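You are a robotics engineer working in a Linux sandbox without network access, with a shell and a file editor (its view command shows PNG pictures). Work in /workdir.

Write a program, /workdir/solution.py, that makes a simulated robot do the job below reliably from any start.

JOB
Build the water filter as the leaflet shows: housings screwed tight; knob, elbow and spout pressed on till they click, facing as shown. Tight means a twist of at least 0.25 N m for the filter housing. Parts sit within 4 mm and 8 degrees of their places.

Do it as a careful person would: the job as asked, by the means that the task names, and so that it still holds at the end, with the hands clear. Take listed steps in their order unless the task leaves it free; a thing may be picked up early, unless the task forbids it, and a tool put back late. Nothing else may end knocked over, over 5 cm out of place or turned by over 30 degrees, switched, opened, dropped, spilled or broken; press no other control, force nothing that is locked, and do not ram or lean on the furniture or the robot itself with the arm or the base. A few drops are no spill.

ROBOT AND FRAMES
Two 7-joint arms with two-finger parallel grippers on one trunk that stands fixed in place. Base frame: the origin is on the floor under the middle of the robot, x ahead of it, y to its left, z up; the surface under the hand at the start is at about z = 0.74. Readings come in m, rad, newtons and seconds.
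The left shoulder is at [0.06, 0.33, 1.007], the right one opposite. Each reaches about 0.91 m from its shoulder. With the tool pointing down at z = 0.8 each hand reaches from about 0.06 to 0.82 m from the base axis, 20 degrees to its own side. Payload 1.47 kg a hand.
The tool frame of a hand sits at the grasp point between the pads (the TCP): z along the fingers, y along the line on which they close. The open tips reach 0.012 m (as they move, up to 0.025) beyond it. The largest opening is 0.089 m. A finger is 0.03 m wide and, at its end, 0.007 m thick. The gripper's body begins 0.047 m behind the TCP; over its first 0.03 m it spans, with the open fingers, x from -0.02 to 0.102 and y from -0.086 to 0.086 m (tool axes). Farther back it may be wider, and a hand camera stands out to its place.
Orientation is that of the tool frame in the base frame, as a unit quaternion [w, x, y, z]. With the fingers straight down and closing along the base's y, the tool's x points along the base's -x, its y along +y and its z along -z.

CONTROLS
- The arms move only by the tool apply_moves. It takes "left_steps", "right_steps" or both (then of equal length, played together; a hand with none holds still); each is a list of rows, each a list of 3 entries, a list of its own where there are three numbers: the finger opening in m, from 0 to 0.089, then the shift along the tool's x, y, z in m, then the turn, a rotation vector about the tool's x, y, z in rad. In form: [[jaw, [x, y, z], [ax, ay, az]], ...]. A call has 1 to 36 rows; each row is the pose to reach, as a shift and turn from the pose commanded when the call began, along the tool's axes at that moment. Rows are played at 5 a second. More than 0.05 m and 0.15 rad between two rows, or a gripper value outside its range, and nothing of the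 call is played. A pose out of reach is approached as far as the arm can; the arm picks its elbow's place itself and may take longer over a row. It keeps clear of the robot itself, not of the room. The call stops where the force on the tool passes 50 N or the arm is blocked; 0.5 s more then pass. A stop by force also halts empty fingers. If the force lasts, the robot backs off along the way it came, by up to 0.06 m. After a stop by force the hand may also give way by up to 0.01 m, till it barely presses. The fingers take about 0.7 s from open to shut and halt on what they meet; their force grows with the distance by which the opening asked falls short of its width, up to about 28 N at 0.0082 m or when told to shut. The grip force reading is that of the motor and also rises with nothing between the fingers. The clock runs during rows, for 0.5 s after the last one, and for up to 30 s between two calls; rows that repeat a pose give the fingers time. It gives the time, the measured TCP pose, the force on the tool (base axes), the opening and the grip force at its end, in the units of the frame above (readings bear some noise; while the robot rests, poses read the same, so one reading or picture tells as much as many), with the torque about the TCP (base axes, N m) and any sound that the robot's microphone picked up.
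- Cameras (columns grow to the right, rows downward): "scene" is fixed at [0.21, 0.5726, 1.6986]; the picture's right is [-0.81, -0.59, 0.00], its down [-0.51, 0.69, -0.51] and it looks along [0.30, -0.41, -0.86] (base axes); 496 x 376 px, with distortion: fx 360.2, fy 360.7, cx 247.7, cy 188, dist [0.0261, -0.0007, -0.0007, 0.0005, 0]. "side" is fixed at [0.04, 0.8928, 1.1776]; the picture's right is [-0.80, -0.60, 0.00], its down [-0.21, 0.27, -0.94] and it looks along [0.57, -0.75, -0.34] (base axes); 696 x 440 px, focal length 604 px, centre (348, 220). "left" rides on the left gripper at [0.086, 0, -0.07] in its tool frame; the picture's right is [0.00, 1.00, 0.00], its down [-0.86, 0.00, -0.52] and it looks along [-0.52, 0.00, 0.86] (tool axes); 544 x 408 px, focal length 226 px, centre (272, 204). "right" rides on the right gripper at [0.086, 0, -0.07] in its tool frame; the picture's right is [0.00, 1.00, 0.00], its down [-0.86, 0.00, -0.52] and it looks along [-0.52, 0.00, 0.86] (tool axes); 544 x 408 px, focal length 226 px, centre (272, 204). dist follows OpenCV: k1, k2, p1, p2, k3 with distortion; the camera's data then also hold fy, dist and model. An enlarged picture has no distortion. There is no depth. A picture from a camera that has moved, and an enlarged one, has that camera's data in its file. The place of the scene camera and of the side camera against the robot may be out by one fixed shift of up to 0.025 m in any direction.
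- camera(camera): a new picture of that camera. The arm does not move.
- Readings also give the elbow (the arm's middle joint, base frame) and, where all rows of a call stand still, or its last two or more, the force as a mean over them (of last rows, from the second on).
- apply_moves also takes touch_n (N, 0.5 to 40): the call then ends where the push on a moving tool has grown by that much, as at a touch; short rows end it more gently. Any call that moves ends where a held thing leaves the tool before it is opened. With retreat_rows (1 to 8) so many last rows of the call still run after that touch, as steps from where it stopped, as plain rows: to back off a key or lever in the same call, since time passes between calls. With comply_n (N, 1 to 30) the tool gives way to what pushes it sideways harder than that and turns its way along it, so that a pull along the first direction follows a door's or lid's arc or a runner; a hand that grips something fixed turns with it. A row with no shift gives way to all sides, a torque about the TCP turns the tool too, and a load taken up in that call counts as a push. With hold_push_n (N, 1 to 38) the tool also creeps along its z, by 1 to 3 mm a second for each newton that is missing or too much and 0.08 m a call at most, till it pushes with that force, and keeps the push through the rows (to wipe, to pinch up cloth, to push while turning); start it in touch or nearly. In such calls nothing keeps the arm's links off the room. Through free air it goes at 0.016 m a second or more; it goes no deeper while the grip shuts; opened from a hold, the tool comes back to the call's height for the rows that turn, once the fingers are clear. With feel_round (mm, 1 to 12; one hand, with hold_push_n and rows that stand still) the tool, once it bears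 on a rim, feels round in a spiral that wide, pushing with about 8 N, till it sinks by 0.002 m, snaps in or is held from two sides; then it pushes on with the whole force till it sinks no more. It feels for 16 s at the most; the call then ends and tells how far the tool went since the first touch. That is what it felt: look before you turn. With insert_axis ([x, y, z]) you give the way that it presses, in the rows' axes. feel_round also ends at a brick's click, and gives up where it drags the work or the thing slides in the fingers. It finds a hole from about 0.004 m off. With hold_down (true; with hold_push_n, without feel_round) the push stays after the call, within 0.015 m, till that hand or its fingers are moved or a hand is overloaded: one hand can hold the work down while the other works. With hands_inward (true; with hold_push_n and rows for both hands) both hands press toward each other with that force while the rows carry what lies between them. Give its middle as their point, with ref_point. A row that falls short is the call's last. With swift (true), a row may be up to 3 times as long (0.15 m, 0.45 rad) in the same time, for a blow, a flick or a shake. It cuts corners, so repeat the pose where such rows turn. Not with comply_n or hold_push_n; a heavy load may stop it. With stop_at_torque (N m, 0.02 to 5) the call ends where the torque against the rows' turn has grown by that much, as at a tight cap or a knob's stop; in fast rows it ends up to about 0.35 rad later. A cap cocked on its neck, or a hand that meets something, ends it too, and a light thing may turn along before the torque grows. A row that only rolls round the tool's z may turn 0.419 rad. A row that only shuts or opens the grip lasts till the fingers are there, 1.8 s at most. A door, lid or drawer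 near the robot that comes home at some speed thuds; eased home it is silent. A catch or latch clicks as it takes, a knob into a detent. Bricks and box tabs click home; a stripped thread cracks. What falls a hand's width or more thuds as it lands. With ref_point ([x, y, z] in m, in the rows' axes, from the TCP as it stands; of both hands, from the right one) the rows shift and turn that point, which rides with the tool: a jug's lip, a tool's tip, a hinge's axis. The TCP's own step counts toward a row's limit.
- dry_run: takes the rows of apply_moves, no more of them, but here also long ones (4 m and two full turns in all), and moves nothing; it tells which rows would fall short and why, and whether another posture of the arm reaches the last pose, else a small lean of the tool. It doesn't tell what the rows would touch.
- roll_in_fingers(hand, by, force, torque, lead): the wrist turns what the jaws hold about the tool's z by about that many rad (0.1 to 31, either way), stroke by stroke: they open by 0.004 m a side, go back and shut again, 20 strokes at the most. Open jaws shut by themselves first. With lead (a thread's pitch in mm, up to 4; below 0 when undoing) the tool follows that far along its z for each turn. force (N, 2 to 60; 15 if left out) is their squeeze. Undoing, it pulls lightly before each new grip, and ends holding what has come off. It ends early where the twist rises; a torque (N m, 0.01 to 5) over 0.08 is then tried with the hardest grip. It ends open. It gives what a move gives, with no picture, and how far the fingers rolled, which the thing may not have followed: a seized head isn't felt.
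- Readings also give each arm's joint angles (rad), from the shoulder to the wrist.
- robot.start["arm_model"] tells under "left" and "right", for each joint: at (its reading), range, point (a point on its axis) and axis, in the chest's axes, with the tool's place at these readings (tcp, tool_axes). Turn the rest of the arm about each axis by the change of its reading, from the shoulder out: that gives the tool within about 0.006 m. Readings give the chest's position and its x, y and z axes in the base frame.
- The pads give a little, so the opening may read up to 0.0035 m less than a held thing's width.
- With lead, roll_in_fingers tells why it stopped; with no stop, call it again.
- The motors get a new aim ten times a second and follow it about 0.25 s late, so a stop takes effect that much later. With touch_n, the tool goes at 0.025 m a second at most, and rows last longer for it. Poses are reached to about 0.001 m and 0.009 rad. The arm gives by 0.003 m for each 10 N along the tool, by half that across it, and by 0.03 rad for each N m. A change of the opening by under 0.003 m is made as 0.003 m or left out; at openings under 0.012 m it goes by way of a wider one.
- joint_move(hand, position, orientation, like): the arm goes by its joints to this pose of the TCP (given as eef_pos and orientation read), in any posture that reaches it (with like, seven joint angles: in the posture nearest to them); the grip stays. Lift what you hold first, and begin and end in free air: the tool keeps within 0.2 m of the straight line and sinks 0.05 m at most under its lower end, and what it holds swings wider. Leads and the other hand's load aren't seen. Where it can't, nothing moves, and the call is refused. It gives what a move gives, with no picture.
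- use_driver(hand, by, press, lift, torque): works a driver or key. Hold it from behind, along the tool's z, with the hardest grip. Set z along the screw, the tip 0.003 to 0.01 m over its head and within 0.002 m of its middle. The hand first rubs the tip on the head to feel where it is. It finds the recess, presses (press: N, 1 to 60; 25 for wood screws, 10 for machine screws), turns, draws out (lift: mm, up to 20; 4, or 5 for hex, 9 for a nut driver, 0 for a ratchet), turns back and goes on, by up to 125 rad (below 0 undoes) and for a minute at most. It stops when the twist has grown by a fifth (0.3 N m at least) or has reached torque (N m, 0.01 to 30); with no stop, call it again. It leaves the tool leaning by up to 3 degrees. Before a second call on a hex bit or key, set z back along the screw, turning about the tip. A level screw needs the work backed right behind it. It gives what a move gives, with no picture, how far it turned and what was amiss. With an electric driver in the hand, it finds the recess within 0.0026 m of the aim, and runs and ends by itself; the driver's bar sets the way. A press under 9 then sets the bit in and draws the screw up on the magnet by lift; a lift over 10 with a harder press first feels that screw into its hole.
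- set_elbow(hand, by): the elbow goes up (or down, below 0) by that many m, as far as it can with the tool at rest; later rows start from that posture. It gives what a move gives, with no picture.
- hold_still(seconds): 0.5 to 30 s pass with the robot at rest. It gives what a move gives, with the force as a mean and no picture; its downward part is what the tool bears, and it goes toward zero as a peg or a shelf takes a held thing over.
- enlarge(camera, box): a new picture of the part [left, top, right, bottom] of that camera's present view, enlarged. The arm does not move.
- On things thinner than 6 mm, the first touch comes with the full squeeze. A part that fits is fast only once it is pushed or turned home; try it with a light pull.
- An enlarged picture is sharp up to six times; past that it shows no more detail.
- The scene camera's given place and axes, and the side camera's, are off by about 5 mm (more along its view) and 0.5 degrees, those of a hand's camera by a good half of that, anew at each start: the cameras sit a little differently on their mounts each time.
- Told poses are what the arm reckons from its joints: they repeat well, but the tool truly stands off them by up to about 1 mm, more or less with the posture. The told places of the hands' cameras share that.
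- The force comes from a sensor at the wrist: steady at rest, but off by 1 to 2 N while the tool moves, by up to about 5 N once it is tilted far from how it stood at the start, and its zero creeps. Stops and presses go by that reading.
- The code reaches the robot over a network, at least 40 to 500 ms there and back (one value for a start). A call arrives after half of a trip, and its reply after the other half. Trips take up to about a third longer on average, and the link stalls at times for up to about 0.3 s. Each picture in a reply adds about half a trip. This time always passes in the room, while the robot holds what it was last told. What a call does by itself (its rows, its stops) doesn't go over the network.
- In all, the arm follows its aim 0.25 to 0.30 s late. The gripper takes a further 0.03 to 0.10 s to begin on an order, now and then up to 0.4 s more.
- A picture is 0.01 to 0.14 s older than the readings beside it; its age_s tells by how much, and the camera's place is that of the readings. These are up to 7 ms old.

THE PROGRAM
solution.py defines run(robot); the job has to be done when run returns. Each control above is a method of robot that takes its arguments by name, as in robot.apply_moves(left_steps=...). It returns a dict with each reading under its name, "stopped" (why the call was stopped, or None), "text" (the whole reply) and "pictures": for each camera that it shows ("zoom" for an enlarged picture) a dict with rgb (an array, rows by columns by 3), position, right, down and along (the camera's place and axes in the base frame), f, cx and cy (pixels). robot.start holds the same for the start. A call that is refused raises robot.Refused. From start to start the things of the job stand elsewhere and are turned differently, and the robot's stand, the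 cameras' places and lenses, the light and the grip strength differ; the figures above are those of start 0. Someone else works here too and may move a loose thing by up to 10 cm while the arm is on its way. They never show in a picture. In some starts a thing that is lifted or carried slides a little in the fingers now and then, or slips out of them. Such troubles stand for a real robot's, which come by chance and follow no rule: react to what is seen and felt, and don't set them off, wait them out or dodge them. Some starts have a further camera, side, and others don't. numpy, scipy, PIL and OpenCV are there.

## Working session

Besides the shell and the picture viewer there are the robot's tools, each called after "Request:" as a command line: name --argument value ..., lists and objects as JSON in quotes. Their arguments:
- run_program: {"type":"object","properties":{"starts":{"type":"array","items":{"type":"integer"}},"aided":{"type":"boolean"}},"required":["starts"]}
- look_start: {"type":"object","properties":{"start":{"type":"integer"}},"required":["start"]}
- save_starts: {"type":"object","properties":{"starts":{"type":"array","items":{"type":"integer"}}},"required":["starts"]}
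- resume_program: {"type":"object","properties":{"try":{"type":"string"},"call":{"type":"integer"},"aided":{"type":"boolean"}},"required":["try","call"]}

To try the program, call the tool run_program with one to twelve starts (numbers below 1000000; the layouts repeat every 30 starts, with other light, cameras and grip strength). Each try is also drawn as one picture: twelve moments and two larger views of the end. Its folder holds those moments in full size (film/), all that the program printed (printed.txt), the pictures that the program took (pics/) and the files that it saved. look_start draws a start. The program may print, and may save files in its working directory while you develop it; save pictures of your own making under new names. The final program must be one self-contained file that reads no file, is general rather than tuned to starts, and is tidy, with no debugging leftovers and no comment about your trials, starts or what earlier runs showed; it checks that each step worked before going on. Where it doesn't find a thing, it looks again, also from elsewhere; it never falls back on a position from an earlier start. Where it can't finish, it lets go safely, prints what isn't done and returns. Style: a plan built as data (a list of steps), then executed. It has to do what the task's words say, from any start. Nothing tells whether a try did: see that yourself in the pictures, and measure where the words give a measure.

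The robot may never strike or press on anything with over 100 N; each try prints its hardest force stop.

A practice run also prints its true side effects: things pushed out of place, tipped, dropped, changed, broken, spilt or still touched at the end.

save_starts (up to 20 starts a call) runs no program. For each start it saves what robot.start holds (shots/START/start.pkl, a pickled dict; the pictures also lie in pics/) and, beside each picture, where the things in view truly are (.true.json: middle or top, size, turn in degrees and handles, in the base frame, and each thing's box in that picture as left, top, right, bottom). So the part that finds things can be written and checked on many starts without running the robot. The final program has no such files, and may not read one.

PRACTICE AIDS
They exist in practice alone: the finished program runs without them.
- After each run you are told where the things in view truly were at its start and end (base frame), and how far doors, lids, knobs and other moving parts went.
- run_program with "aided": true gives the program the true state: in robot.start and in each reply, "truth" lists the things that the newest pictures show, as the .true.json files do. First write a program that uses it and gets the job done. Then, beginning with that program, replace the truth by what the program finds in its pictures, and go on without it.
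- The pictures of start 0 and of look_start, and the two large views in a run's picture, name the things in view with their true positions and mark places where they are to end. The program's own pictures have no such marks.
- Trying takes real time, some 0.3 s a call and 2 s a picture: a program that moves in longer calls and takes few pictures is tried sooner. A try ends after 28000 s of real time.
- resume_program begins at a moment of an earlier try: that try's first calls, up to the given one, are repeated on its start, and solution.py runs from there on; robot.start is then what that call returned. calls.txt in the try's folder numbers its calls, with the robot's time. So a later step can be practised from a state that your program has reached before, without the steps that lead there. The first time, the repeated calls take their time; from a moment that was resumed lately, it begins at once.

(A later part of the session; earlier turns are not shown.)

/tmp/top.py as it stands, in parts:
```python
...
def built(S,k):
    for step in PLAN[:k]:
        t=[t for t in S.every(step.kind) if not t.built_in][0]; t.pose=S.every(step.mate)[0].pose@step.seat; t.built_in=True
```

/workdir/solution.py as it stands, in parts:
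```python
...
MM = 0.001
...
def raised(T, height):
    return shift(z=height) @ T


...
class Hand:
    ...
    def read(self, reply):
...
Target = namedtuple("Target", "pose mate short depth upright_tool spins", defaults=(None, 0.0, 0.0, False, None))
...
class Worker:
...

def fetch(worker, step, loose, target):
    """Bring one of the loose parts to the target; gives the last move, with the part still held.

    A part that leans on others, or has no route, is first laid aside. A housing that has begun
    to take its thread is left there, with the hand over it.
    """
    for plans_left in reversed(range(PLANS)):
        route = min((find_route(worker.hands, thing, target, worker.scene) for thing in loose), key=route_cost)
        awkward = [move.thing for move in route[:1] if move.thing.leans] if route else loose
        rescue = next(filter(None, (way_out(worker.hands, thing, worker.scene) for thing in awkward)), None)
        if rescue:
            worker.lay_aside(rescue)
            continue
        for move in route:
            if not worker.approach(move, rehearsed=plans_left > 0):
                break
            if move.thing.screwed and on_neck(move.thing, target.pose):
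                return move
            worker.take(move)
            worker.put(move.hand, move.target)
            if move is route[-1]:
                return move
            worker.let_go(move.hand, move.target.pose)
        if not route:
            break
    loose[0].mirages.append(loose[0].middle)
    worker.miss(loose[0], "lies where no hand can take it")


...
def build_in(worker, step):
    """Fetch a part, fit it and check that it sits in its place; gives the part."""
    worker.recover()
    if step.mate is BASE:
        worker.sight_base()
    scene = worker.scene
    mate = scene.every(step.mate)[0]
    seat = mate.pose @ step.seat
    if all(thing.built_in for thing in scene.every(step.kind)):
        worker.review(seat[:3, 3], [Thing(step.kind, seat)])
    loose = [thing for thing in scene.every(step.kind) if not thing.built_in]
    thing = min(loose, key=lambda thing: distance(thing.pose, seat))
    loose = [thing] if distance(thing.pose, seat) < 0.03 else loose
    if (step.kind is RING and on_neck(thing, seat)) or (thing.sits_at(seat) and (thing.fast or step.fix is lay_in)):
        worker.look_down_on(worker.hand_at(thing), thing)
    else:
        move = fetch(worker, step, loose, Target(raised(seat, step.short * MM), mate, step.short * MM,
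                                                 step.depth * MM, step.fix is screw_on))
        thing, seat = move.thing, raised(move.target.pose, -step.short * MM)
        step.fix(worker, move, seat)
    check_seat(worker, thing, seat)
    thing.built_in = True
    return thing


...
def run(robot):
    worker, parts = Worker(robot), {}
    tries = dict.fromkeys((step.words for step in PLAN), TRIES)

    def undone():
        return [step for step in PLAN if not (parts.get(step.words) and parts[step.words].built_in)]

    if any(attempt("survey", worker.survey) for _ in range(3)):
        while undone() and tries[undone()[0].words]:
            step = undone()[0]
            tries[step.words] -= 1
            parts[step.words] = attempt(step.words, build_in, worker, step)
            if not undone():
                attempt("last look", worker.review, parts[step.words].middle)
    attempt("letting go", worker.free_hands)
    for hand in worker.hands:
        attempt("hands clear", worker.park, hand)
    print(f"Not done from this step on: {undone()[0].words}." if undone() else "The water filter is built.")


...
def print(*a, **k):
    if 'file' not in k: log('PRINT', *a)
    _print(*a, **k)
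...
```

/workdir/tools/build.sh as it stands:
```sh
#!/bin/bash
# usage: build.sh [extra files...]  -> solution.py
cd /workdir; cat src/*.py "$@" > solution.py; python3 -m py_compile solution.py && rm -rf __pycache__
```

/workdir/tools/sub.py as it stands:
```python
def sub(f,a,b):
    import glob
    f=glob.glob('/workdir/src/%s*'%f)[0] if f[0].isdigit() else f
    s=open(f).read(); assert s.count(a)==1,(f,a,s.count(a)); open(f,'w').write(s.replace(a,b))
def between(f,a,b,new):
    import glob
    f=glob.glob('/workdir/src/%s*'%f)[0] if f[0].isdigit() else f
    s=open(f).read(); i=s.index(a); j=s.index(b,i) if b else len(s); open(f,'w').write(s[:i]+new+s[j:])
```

View /workdir/runs/029_start310/film.png

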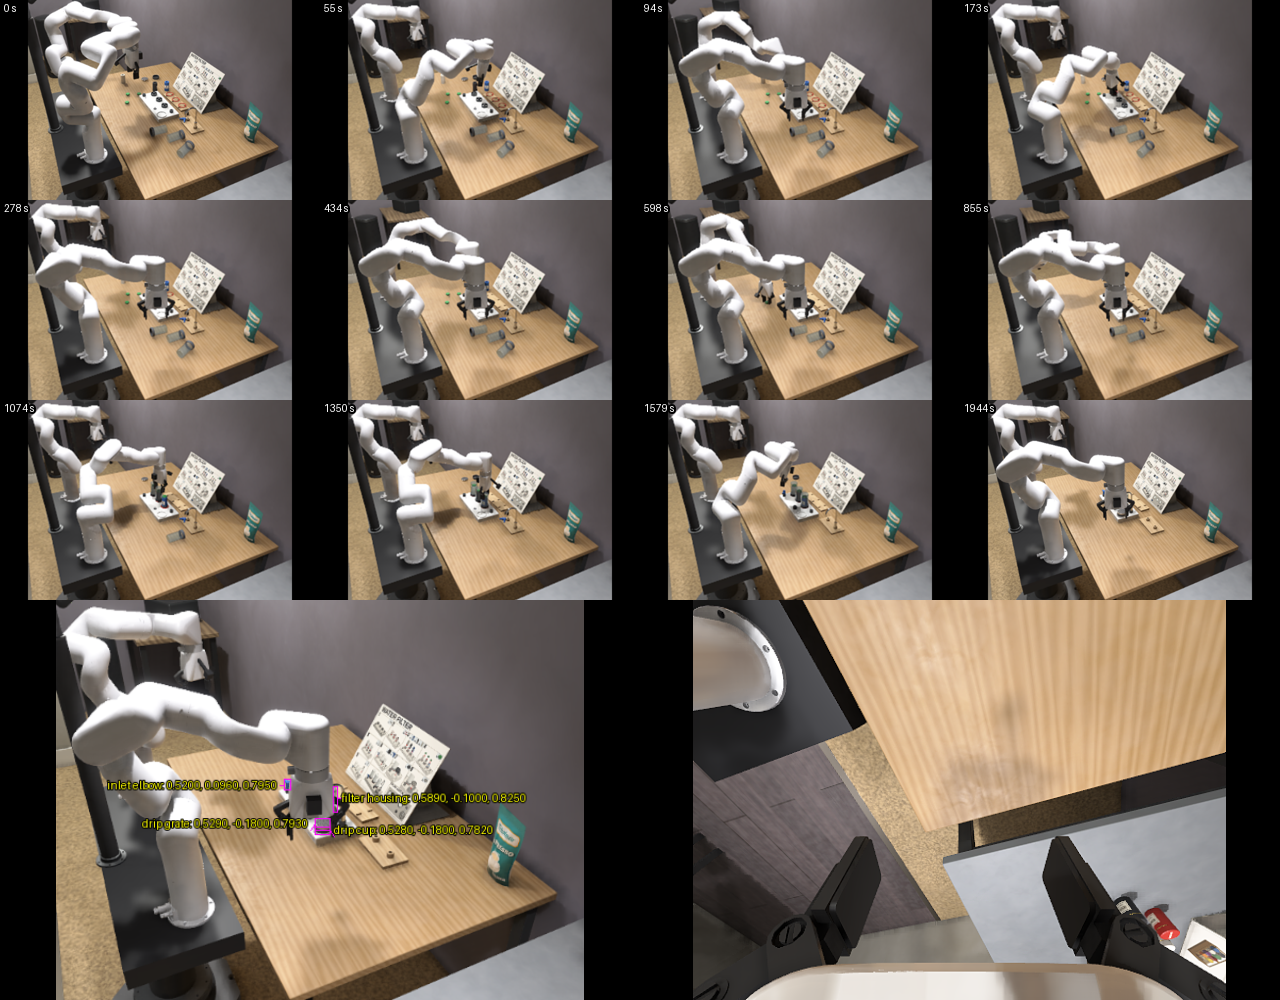

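```bash
cd /workdir; ls runs/029_start310/pics | tail -8; cat runs/029_start310/pics/$(ls runs/029_start310/pics | grep json | tail -1) | head -c 700; cat > tools/endpics.py <<'E'
import sys,glob,cv2,numpy as np
run=sys.argv[1]; back=int(sys.argv[2]); ims=[]
for d in sorted(glob.glob(f'/workdir/runs/{run}_start*')):
    f=sorted(glob.glob(d+'/pics/*.png'))[-back]; im=cv2.resize(cv2.imread(f),(500,375),interpolation=cv2.INTER_AREA)
    cv2.putText(im,d.split('start')[1],(5,22),0,0.7,(0,255,255),2); ims.append(im)
while len(ims)%4: ims.append(0*ims[0])
cv2.imwrite('/tmp/m.png',np.vstack([np.hstack(ims[i:i+4]) for i in range(0,len(ims),4)]))
E
python3 tools/endpics.py 029 4
```

```text
795_zoom.json
795_zoom.png
797_zoom.json
797_zoom.png
799_zoom.json
799_zoom.png
801_zoom.json
801_zoom.png
{"position": [0.5464, -0.1304, 1.0684], "right": [0.9266, 0.3721, 0.0561], "down": [0.3564, -0.9157, 0.1855], "along": [0.1203, -0.1519, -0.9811], "f": 317.4, "cx": 272.0, "cy": 286.0, "age_s": 0.041}
```

View /tmp/m.png

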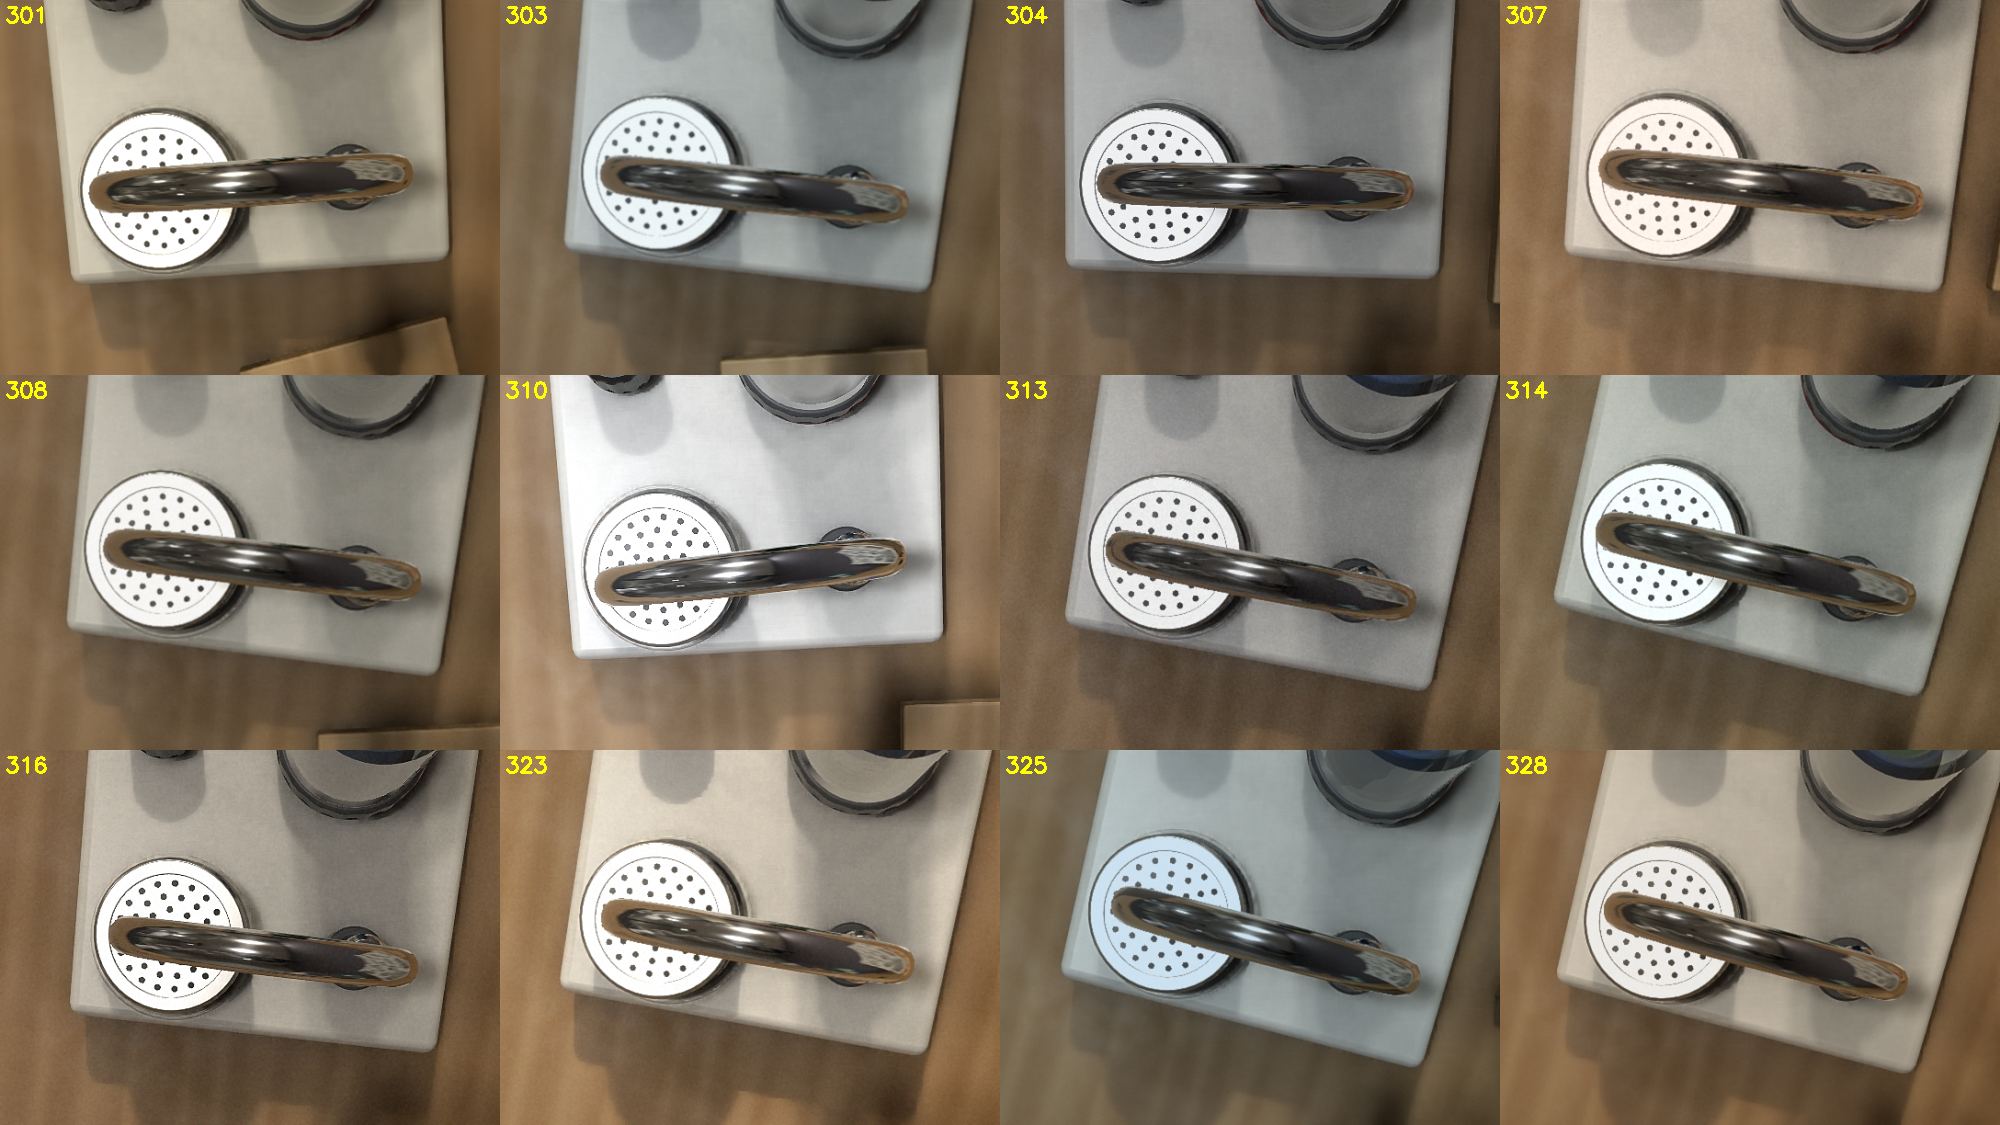

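```bash
cd /workdir; tools/build.sh; awk 'length>120 {print FILENAME": "FNR}' solution.py; python3 - <<'E'
import ast,re,collections
s=open('/workdir/solution.py').read(); t=ast.parse(s)
uses=collections.Counter()
for n in ast.walk(t):
    if isinstance(n,ast.Name) and isinstance(n.ctx,ast.Load): uses[n.id]+=1
    if isinstance(n,ast.Attribute) and isinstance(n.ctx,ast.Load): uses[n.attr]+=1
for n in ast.walk(t):
    if isinstance(n,(ast.FunctionDef,ast.ClassDef)) and not uses[n.name]: print('def',n.name)
    if isinstance(n,ast.Name) and isinstance(n.ctx,ast.Store) and not uses[n.id]: print('name',n.id,n.lineno)
    if isinstance(n,ast.Attribute) and isinstance(n.ctx,ast.Store) and not uses[n.attr]: print('attr',n.attr,n.lineno)
    if isinstance(n,(ast.Import,ast.ImportFrom)):
        for a in n.names:
            if not uses[a.asname or a.name]: print('import',a.name)
    if isinstance(n,ast.FunctionDef):
        loads={m.id for m in ast.walk(n) if isinstance(m,ast.Name) and isinstance(m.ctx,ast.Load)}
        for a in n.args.args:
            if a.arg not in loads and a.arg!='self': print('arg',n.name,a.arg)
        for m in ast.walk(n):
            if isinstance(m,ast.Name) and isinstance(m.ctx,ast.Store) and m.id not in loads and m.id!='_': print('local',n.name,m.id)
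print(len(s.splitlines()), re.findall(r'open\(|pickle|truth|debug|TODO|start \d',s), [l for l in s.splitlines() if '#' in l and '----' not in l])
print(re.findall(r'\n{4,}',s).__len__())
E
cat src/10_geometry.py src/20_hand_model.py | head -240
```

```text
arg fetch step
def run
def __init__
def __init__
arg outline eye
def __init__
def __init__
def __init__
arg pixels_of _
def __init__
def __init__
def __init__
def __init__
def __init__
name _ 1534
name _ 2173
name _ 1244
name _ 1978
name _ 1172
name _ 1774
name _ 1868
name _ 504
name _ 800
name _ 801
name _ 1058
name _ 1447
name _ 2307
name _ 752
name _ 2205
name _ 2209
name _ 2209
name _ 2211
name _ 1827
2317 [] ['    # -- getting about', '    # -- looking', '    # -- taking and putting', '# seat: where the part ends, on its mate. short: how far above the seat (mm) it first comes', '# to rest in the fingers. depth: how far (mm) it has gone into or over its mate by then.']
0
# ---------------------------------------------------------------- geometry

def unit(v):
    return v / np.maximum(np.linalg.norm(v, axis=-1, keepdims=True), 1e-12)


def pose(position=(0, 0, 0), axes=np.eye(3)):
    T = np.eye(4)
    T[:3, :3], T[:3, 3] = axes, position
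    return T


def shift(x=0.0, y=0.0, z=0.0):
    return pose((x, y, z))


def raised(T, height):
    return shift(z=height) @ T


def turn(axis, angle):
    return pose(axes=Rotation.from_rotvec(np.asarray(axis, float) * angle).as_matrix())


def nudge(six):
    return pose(six[:3], Rotation.from_rotvec(six[3:]).as_matrix())


def inverse(T):
    return pose(-T[:3, :3].T @ T[:3, 3], T[:3, :3].T)


def carry(T, points):
    return np.asarray(points) @ T[:3, :3].T + T[:3, 3]


def frame(position, z_axis, x_hint):
    z = unit(np.asarray(z_axis, float))
    y = unit(np.cross(z, x_hint))
    return pose(position, np.stack([np.cross(y, z), y, z], axis=1))


def rotation_vector(A, B):
    return Rotation.from_matrix(A[:3, :3].T @ B[:3, :3]).as_rotvec()


def distance(A, B):
    return float(np.linalg.norm(A[:3, 3] - B[:3, 3]))


def angle_between(a, b):
    return float(np.arccos(np.clip(unit(a) @ unit(b), -1, 1)))


def heading(v):
    return float(np.arctan2(v[1], v[0]))


def wrapped(angle):
    return (angle + np.pi) % (2 * np.pi) - np.pi


def around(angles):
    return np.stack([np.cos(angles), np.sin(angles), np.zeros_like(angles)], axis=-1)


def slab(start, way, low, high):
    """Where lines run between two planes, as a span of their parameter."""
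    way = np.where(np.abs(way) < 1e-12, 1e-12, way)
    a, b = (low - start) / way, (high - start) / way
    return np.minimum(a, b), np.maximum(a, b)


class Tube:
    """A cylinder with an optional bore, along the z of its own frame; sizes in mm."""

    def __init__(self, radius, low, high, bore=0, at=(0, 0, 0), axis=Z, colour=None,
                 bevel=0.3, edges="top foot sides"):
        self.pose = frame(np.array(at) * MM, axis, Y if abs(axis[0]) > 0.7 else X)
        self.radius, self.bore, self.bevel = radius * MM, bore * MM, bevel * MM
        self.low, self.high = low * MM, high * MM
        self.colour, self.edges = colour, edges

    def surface(self, gap):
        heights = np.linspace(self.low, self.high, int((self.high - self.low) / gap) + 2)
        angles = np.linspace(0, 2 * np.pi, int(7 * self.radius / gap) + 4, endpoint=False)
        wall = (around(angles)[:, None] * self.radius + heights[:, None] * Z).reshape(-1, 3)
        return np.vstack([wall, around(angles[::3]) * self.bore + self.high * Z])

    def filling(self):
        """A few points well inside the material."""
        radius = (self.radius + self.bore) / 2 if self.bore else 0.6 * self.radius
        heights = np.linspace(self.low, self.high, int((self.high - self.low) / 0.025) + 3)[1:-1]
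        ring = around(np.linspace(0, 2 * np.pi, 8 if radius > 4 * MM else 2, endpoint=False)) * radius
        return (ring[:, None] + heights[:, None] * Z).reshape(-1, 3)

    def outline(self, eye, gap):
        """Points and tangents of the rims and of the two sides as seen from the eye."""
        points, tangents = [np.zeros((0, 3))], [np.zeros((0, 3))]
        edges = self.edges.replace("underside", "foot") if eye[2] < self.low else self.edges
        rims = [z for name, z in (("top", self.high - self.bevel), ("foot", self.low + self.bevel)) if name in edges]
        for height, radius in product(rims, [self.radius - self.bevel] + [self.bore + self.bevel] * (self.bore > 0)):
            angles = np.linspace(0, 2 * np.pi, int(6.3 * radius / gap) + 6, endpoint=False)
            points.append(around(angles) * radius + height * Z)
            tangents.append(around(angles + np.pi / 2))
        away = np.hypot(eye[0], eye[1])
        if "sides" in self.edges and away > 1.2 * self.radius:
            count = int((self.high - self.low) / gap) + 3
            heights = np.linspace(self.low, self.high, count)[1:-1, None] * Z
            for side in (-1, 1):
                angle = heading(eye) + side * np.arccos(self.radius / away)
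                points.append(around(np.array(angle)) * self.radius + heights)
                tangents.append(np.tile(Z, (len(heights), 1)))
        return np.vstack(points), np.vstack(tangents)

    def blocks(self, points, eye, grow):
        """Which lines of sight from the points to the eye pass through the material."""
        way = eye - points
        a = np.maximum((way[:, :2] ** 2).sum(1), 1e-12)
        b = (way[:, :2] * points[:, :2]).sum(1)

        def span(radius):
            square = b * b - a * ((points[:, :2] ** 2).sum(1) - radius ** 2)
            root = np.where(square > 0, np.sqrt(np.abs(square)), -np.inf)
            return (-b - root) / a, (-b + root) / a

        first, last = slab(points[:, 2], way[:, 2], self.low - grow, self.high + grow)
        enter, leave = span(self.radius + grow)
        first, last = np.maximum(np.maximum(first, enter), 0), np.minimum(np.minimum(last, leave), 1)
        if not self.bore:
            return first < last
        enter, leave = span(self.bore - grow)
        return (first < last) & ((first < enter) | (last > leave))

    def depth(self, points):
        """Distance from the points to the material, below zero inside."""
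        radius = np.hypot(points[:, 0], points[:, 1])
        side = np.maximum(radius - self.radius, self.bore - radius if self.bore else -1)
        end = np.maximum(self.low - points[:, 2], points[:, 2] - self.high)
        return np.hypot(np.maximum(side, 0), np.maximum(end, 0)) + np.minimum(np.maximum(side, end), 0)


class Hoop(Tube):
    """A ring of round cord."""

    def outline(self, eye, gap):
        angles = np.linspace(0, 2 * np.pi, int(6.3 * self.radius / gap) + 6, endpoint=False)
        tangents = around(angles + np.pi / 2)
        cord = around(angles) * (self.radius + self.bore) / 2 + Z * (self.low + self.high) / 2
        across = unit(np.cross(tangents, eye - cord)) * (self.radius - self.bore) / 2
        return np.vstack([cord + across, cord - across]), np.vstack([tangents, tangents])


class Block:
    """A box given by its spans along x, y and z, in mm."""

    def __init__(self, x, y, z, placed=np.eye(4), colour=None, edges=""):
        spans = np.sort(np.array([x, y, z], float), axis=1) * MM
        self.pose = placed @ pose(spans.mean(1))
        self.half = (spans[:, 1] - spans[:, 0]) / 2
        self.colour, self.edges = colour, edges

    def lattice(self, half, gap):
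        axes = [np.linspace(-h, h, int(2 * h / gap) + 2) for h in half]
        return np.stack(np.meshgrid(*axes), axis=-1).reshape(-1, 3)

    def surface(self, gap):
        points = self.lattice(self.half, max(gap, self.half.max() / 12))
        return points[(np.abs(points) > self.half - 1e-9).any(1)]

    def filling(self):
        points = self.lattice(0.85 * self.half, self.half.max() / 4)
        return points[points[:, 2] > 0]

    def outline(self, eye, gap):
        """Points and tangents of the edges round the top face."""
        points, tangents = [np.zeros((0, 3))], [np.zeros((0, 3))]
        for along, side in product((0, 1), (-1, 1)) if self.edges else ():
            count = int(min(2 * self.half[along] / gap, 20)) + 2
            line = np.tile(self.half * (side, side, 1), (count, 1))
            line[:, along] = np.linspace(-0.9, 0.9, count) * self.half[along]
            points.append(line)
            tangents.append(np.tile(np.eye(3)[along], (count, 1)))
        return np.vstack(points), np.vstack(tangents)

    def blocks(self, points, eye, grow):
        first, last = slab(points, eye - points, -self.half - grow, self.half + grow)
        return np.maximum(first.max(1), 0) < np.minimum(last.min(1), 1)

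    def depth(self, points):
        out = np.abs(points) - self.half
        return np.linalg.norm(np.maximum(out, 0), axis=1) + np.minimum(out.max(1), 0)


def hidden(points, eye, placed_solids, grow):
    """Which points cannot be seen from the eye past (pose, solid) pairs."""
    result = np.zeros(len(points), bool)
    for T, solid in placed_solids:
        back = inverse(T @ solid.pose)
        result |= solid.blocks(carry(back, points), carry(back, eye), grow)
    return result


# ---------------------------------------------------------------- the hand's own shape

WIDEST = 0.089
PAD_HALF = 0.015
CAMERA_MOUNT = pose((0.086, 0, -0.07), np.array([[0, -0.8551, -0.5185], [1, 0, 0], [0, -0.5185, 0.8551]]))
WRIST_BACK, WRIST_ASIDE, UPPER_ARM, FOREARM = 0.247, 0.076, 0.2976, 0.351


def tip_reach(opening):
    """How far the fingertips stand beyond the TCP; they swing on links of 55 mm."""
    return np.sqrt(0.055 ** 2 - (opening / 2 - 0.009) ** 2) - 0.0305


def finger_solids(opening):
    half, tip = opening / 2 / MM, tip_reach(opening) / MM
    return [block for side in (-1, 1) for block in (
        Block((-15, 15), (side * half, side * (half + 7)), (tip - 38, tip)),
        Block((-12, 12), (side * half, side * (half + 18)), (tip - 40, tip - 7)),
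        Block((-17, 17), (side * max(half - 12, 0), side * (half + 20)), (-50, tip - 37)),
        Block((-9, 9), (side * half, side * (half + 43)), (-85, tip - 52)))]


HAND_BODY = [Block((-22, 22), (-51, 51), (-80, -47)),
             Block((-36, 36), (-52, 52), (-170, -80)),
             Block((-52, -25), (-18, 18), (-120, -76)),
             Block((70, 108), (-20, 20), (-92, -54)),
             Block((30, 90), (-8, 8), (-130, -80)),
             Tube(48, -300, -150)]
```

```bash
cd /workdir; cat > /tmp/e.py <<'E'
exec(open('/workdir/tools/sub.py').read())
sub('80','def fetch(worker, step, loose, target):','def fetch(worker, loose, target):')
sub('80','''        move = fetch(worker, step, loose, Target(raised(seat, step.short * MM), mate, step.short * MM,
                                                 step.depth * MM, step.fix is screw_on))''','''        move = fetch(worker, loose, Target(raised(seat, step.short * MM), mate, step.short * MM,
                                           step.depth * MM, step.fix is screw_on))''')
sub('80','''    print(f"Not done from this step on: {undone()[0].words}." if undone() else "The water filter is built.")''','''    print(f"Not done: {'; '.join(step.words for step in undone())}." if undone() else "The water filter is built.")''')
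E
python3 /tmp/e.py; tools/build.sh; awk 'length>120' solution.py; tail -22 solution.py; grep -n 'fetch(' solution.py; python3 - <<'E'
import importlib.util
s=importlib.util.spec_from_file_location('s','/workdir/solution.py'); m=importlib.util.module_from_spec(s); s.loader.exec_module(m); print(len(m.PLAN))
E
rm -rf __pycache__; md5sum solution.py
```

```text
        print(f"{words}: {trouble}")
        return None


def run(robot):
    worker, parts = Worker(robot), {}
    tries = dict.fromkeys((step.words for step in PLAN), TRIES)

    def undone():
        return [step for step in PLAN if not (parts.get(step.words) and parts[step.words].built_in)]

    if any(attempt("survey", worker.survey) for _ in range(3)):
        while undone() and tries[undone()[0].words]:
            step = undone()[0]
            tries[step.words] -= 1
            parts[step.words] = attempt(step.words, build_in, worker, step)
            if not undone():
                attempt("last look", worker.review, parts[step.words].middle)
    attempt("letting go", worker.free_hands)
    for hand in worker.hands:
        attempt("hands clear", worker.park, hand)
    print(f"Not done: {'; '.join(step.words for step in undone())}." if undone() else "The water filter is built.")
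2221:def fetch(worker, loose, target):
2282:        move = fetch(worker, loose, Target(raised(seat, step.short * MM), mate, step.short * MM,
17
b5817b0b2740f7b0883de5f95bf289ff  solution.py
```

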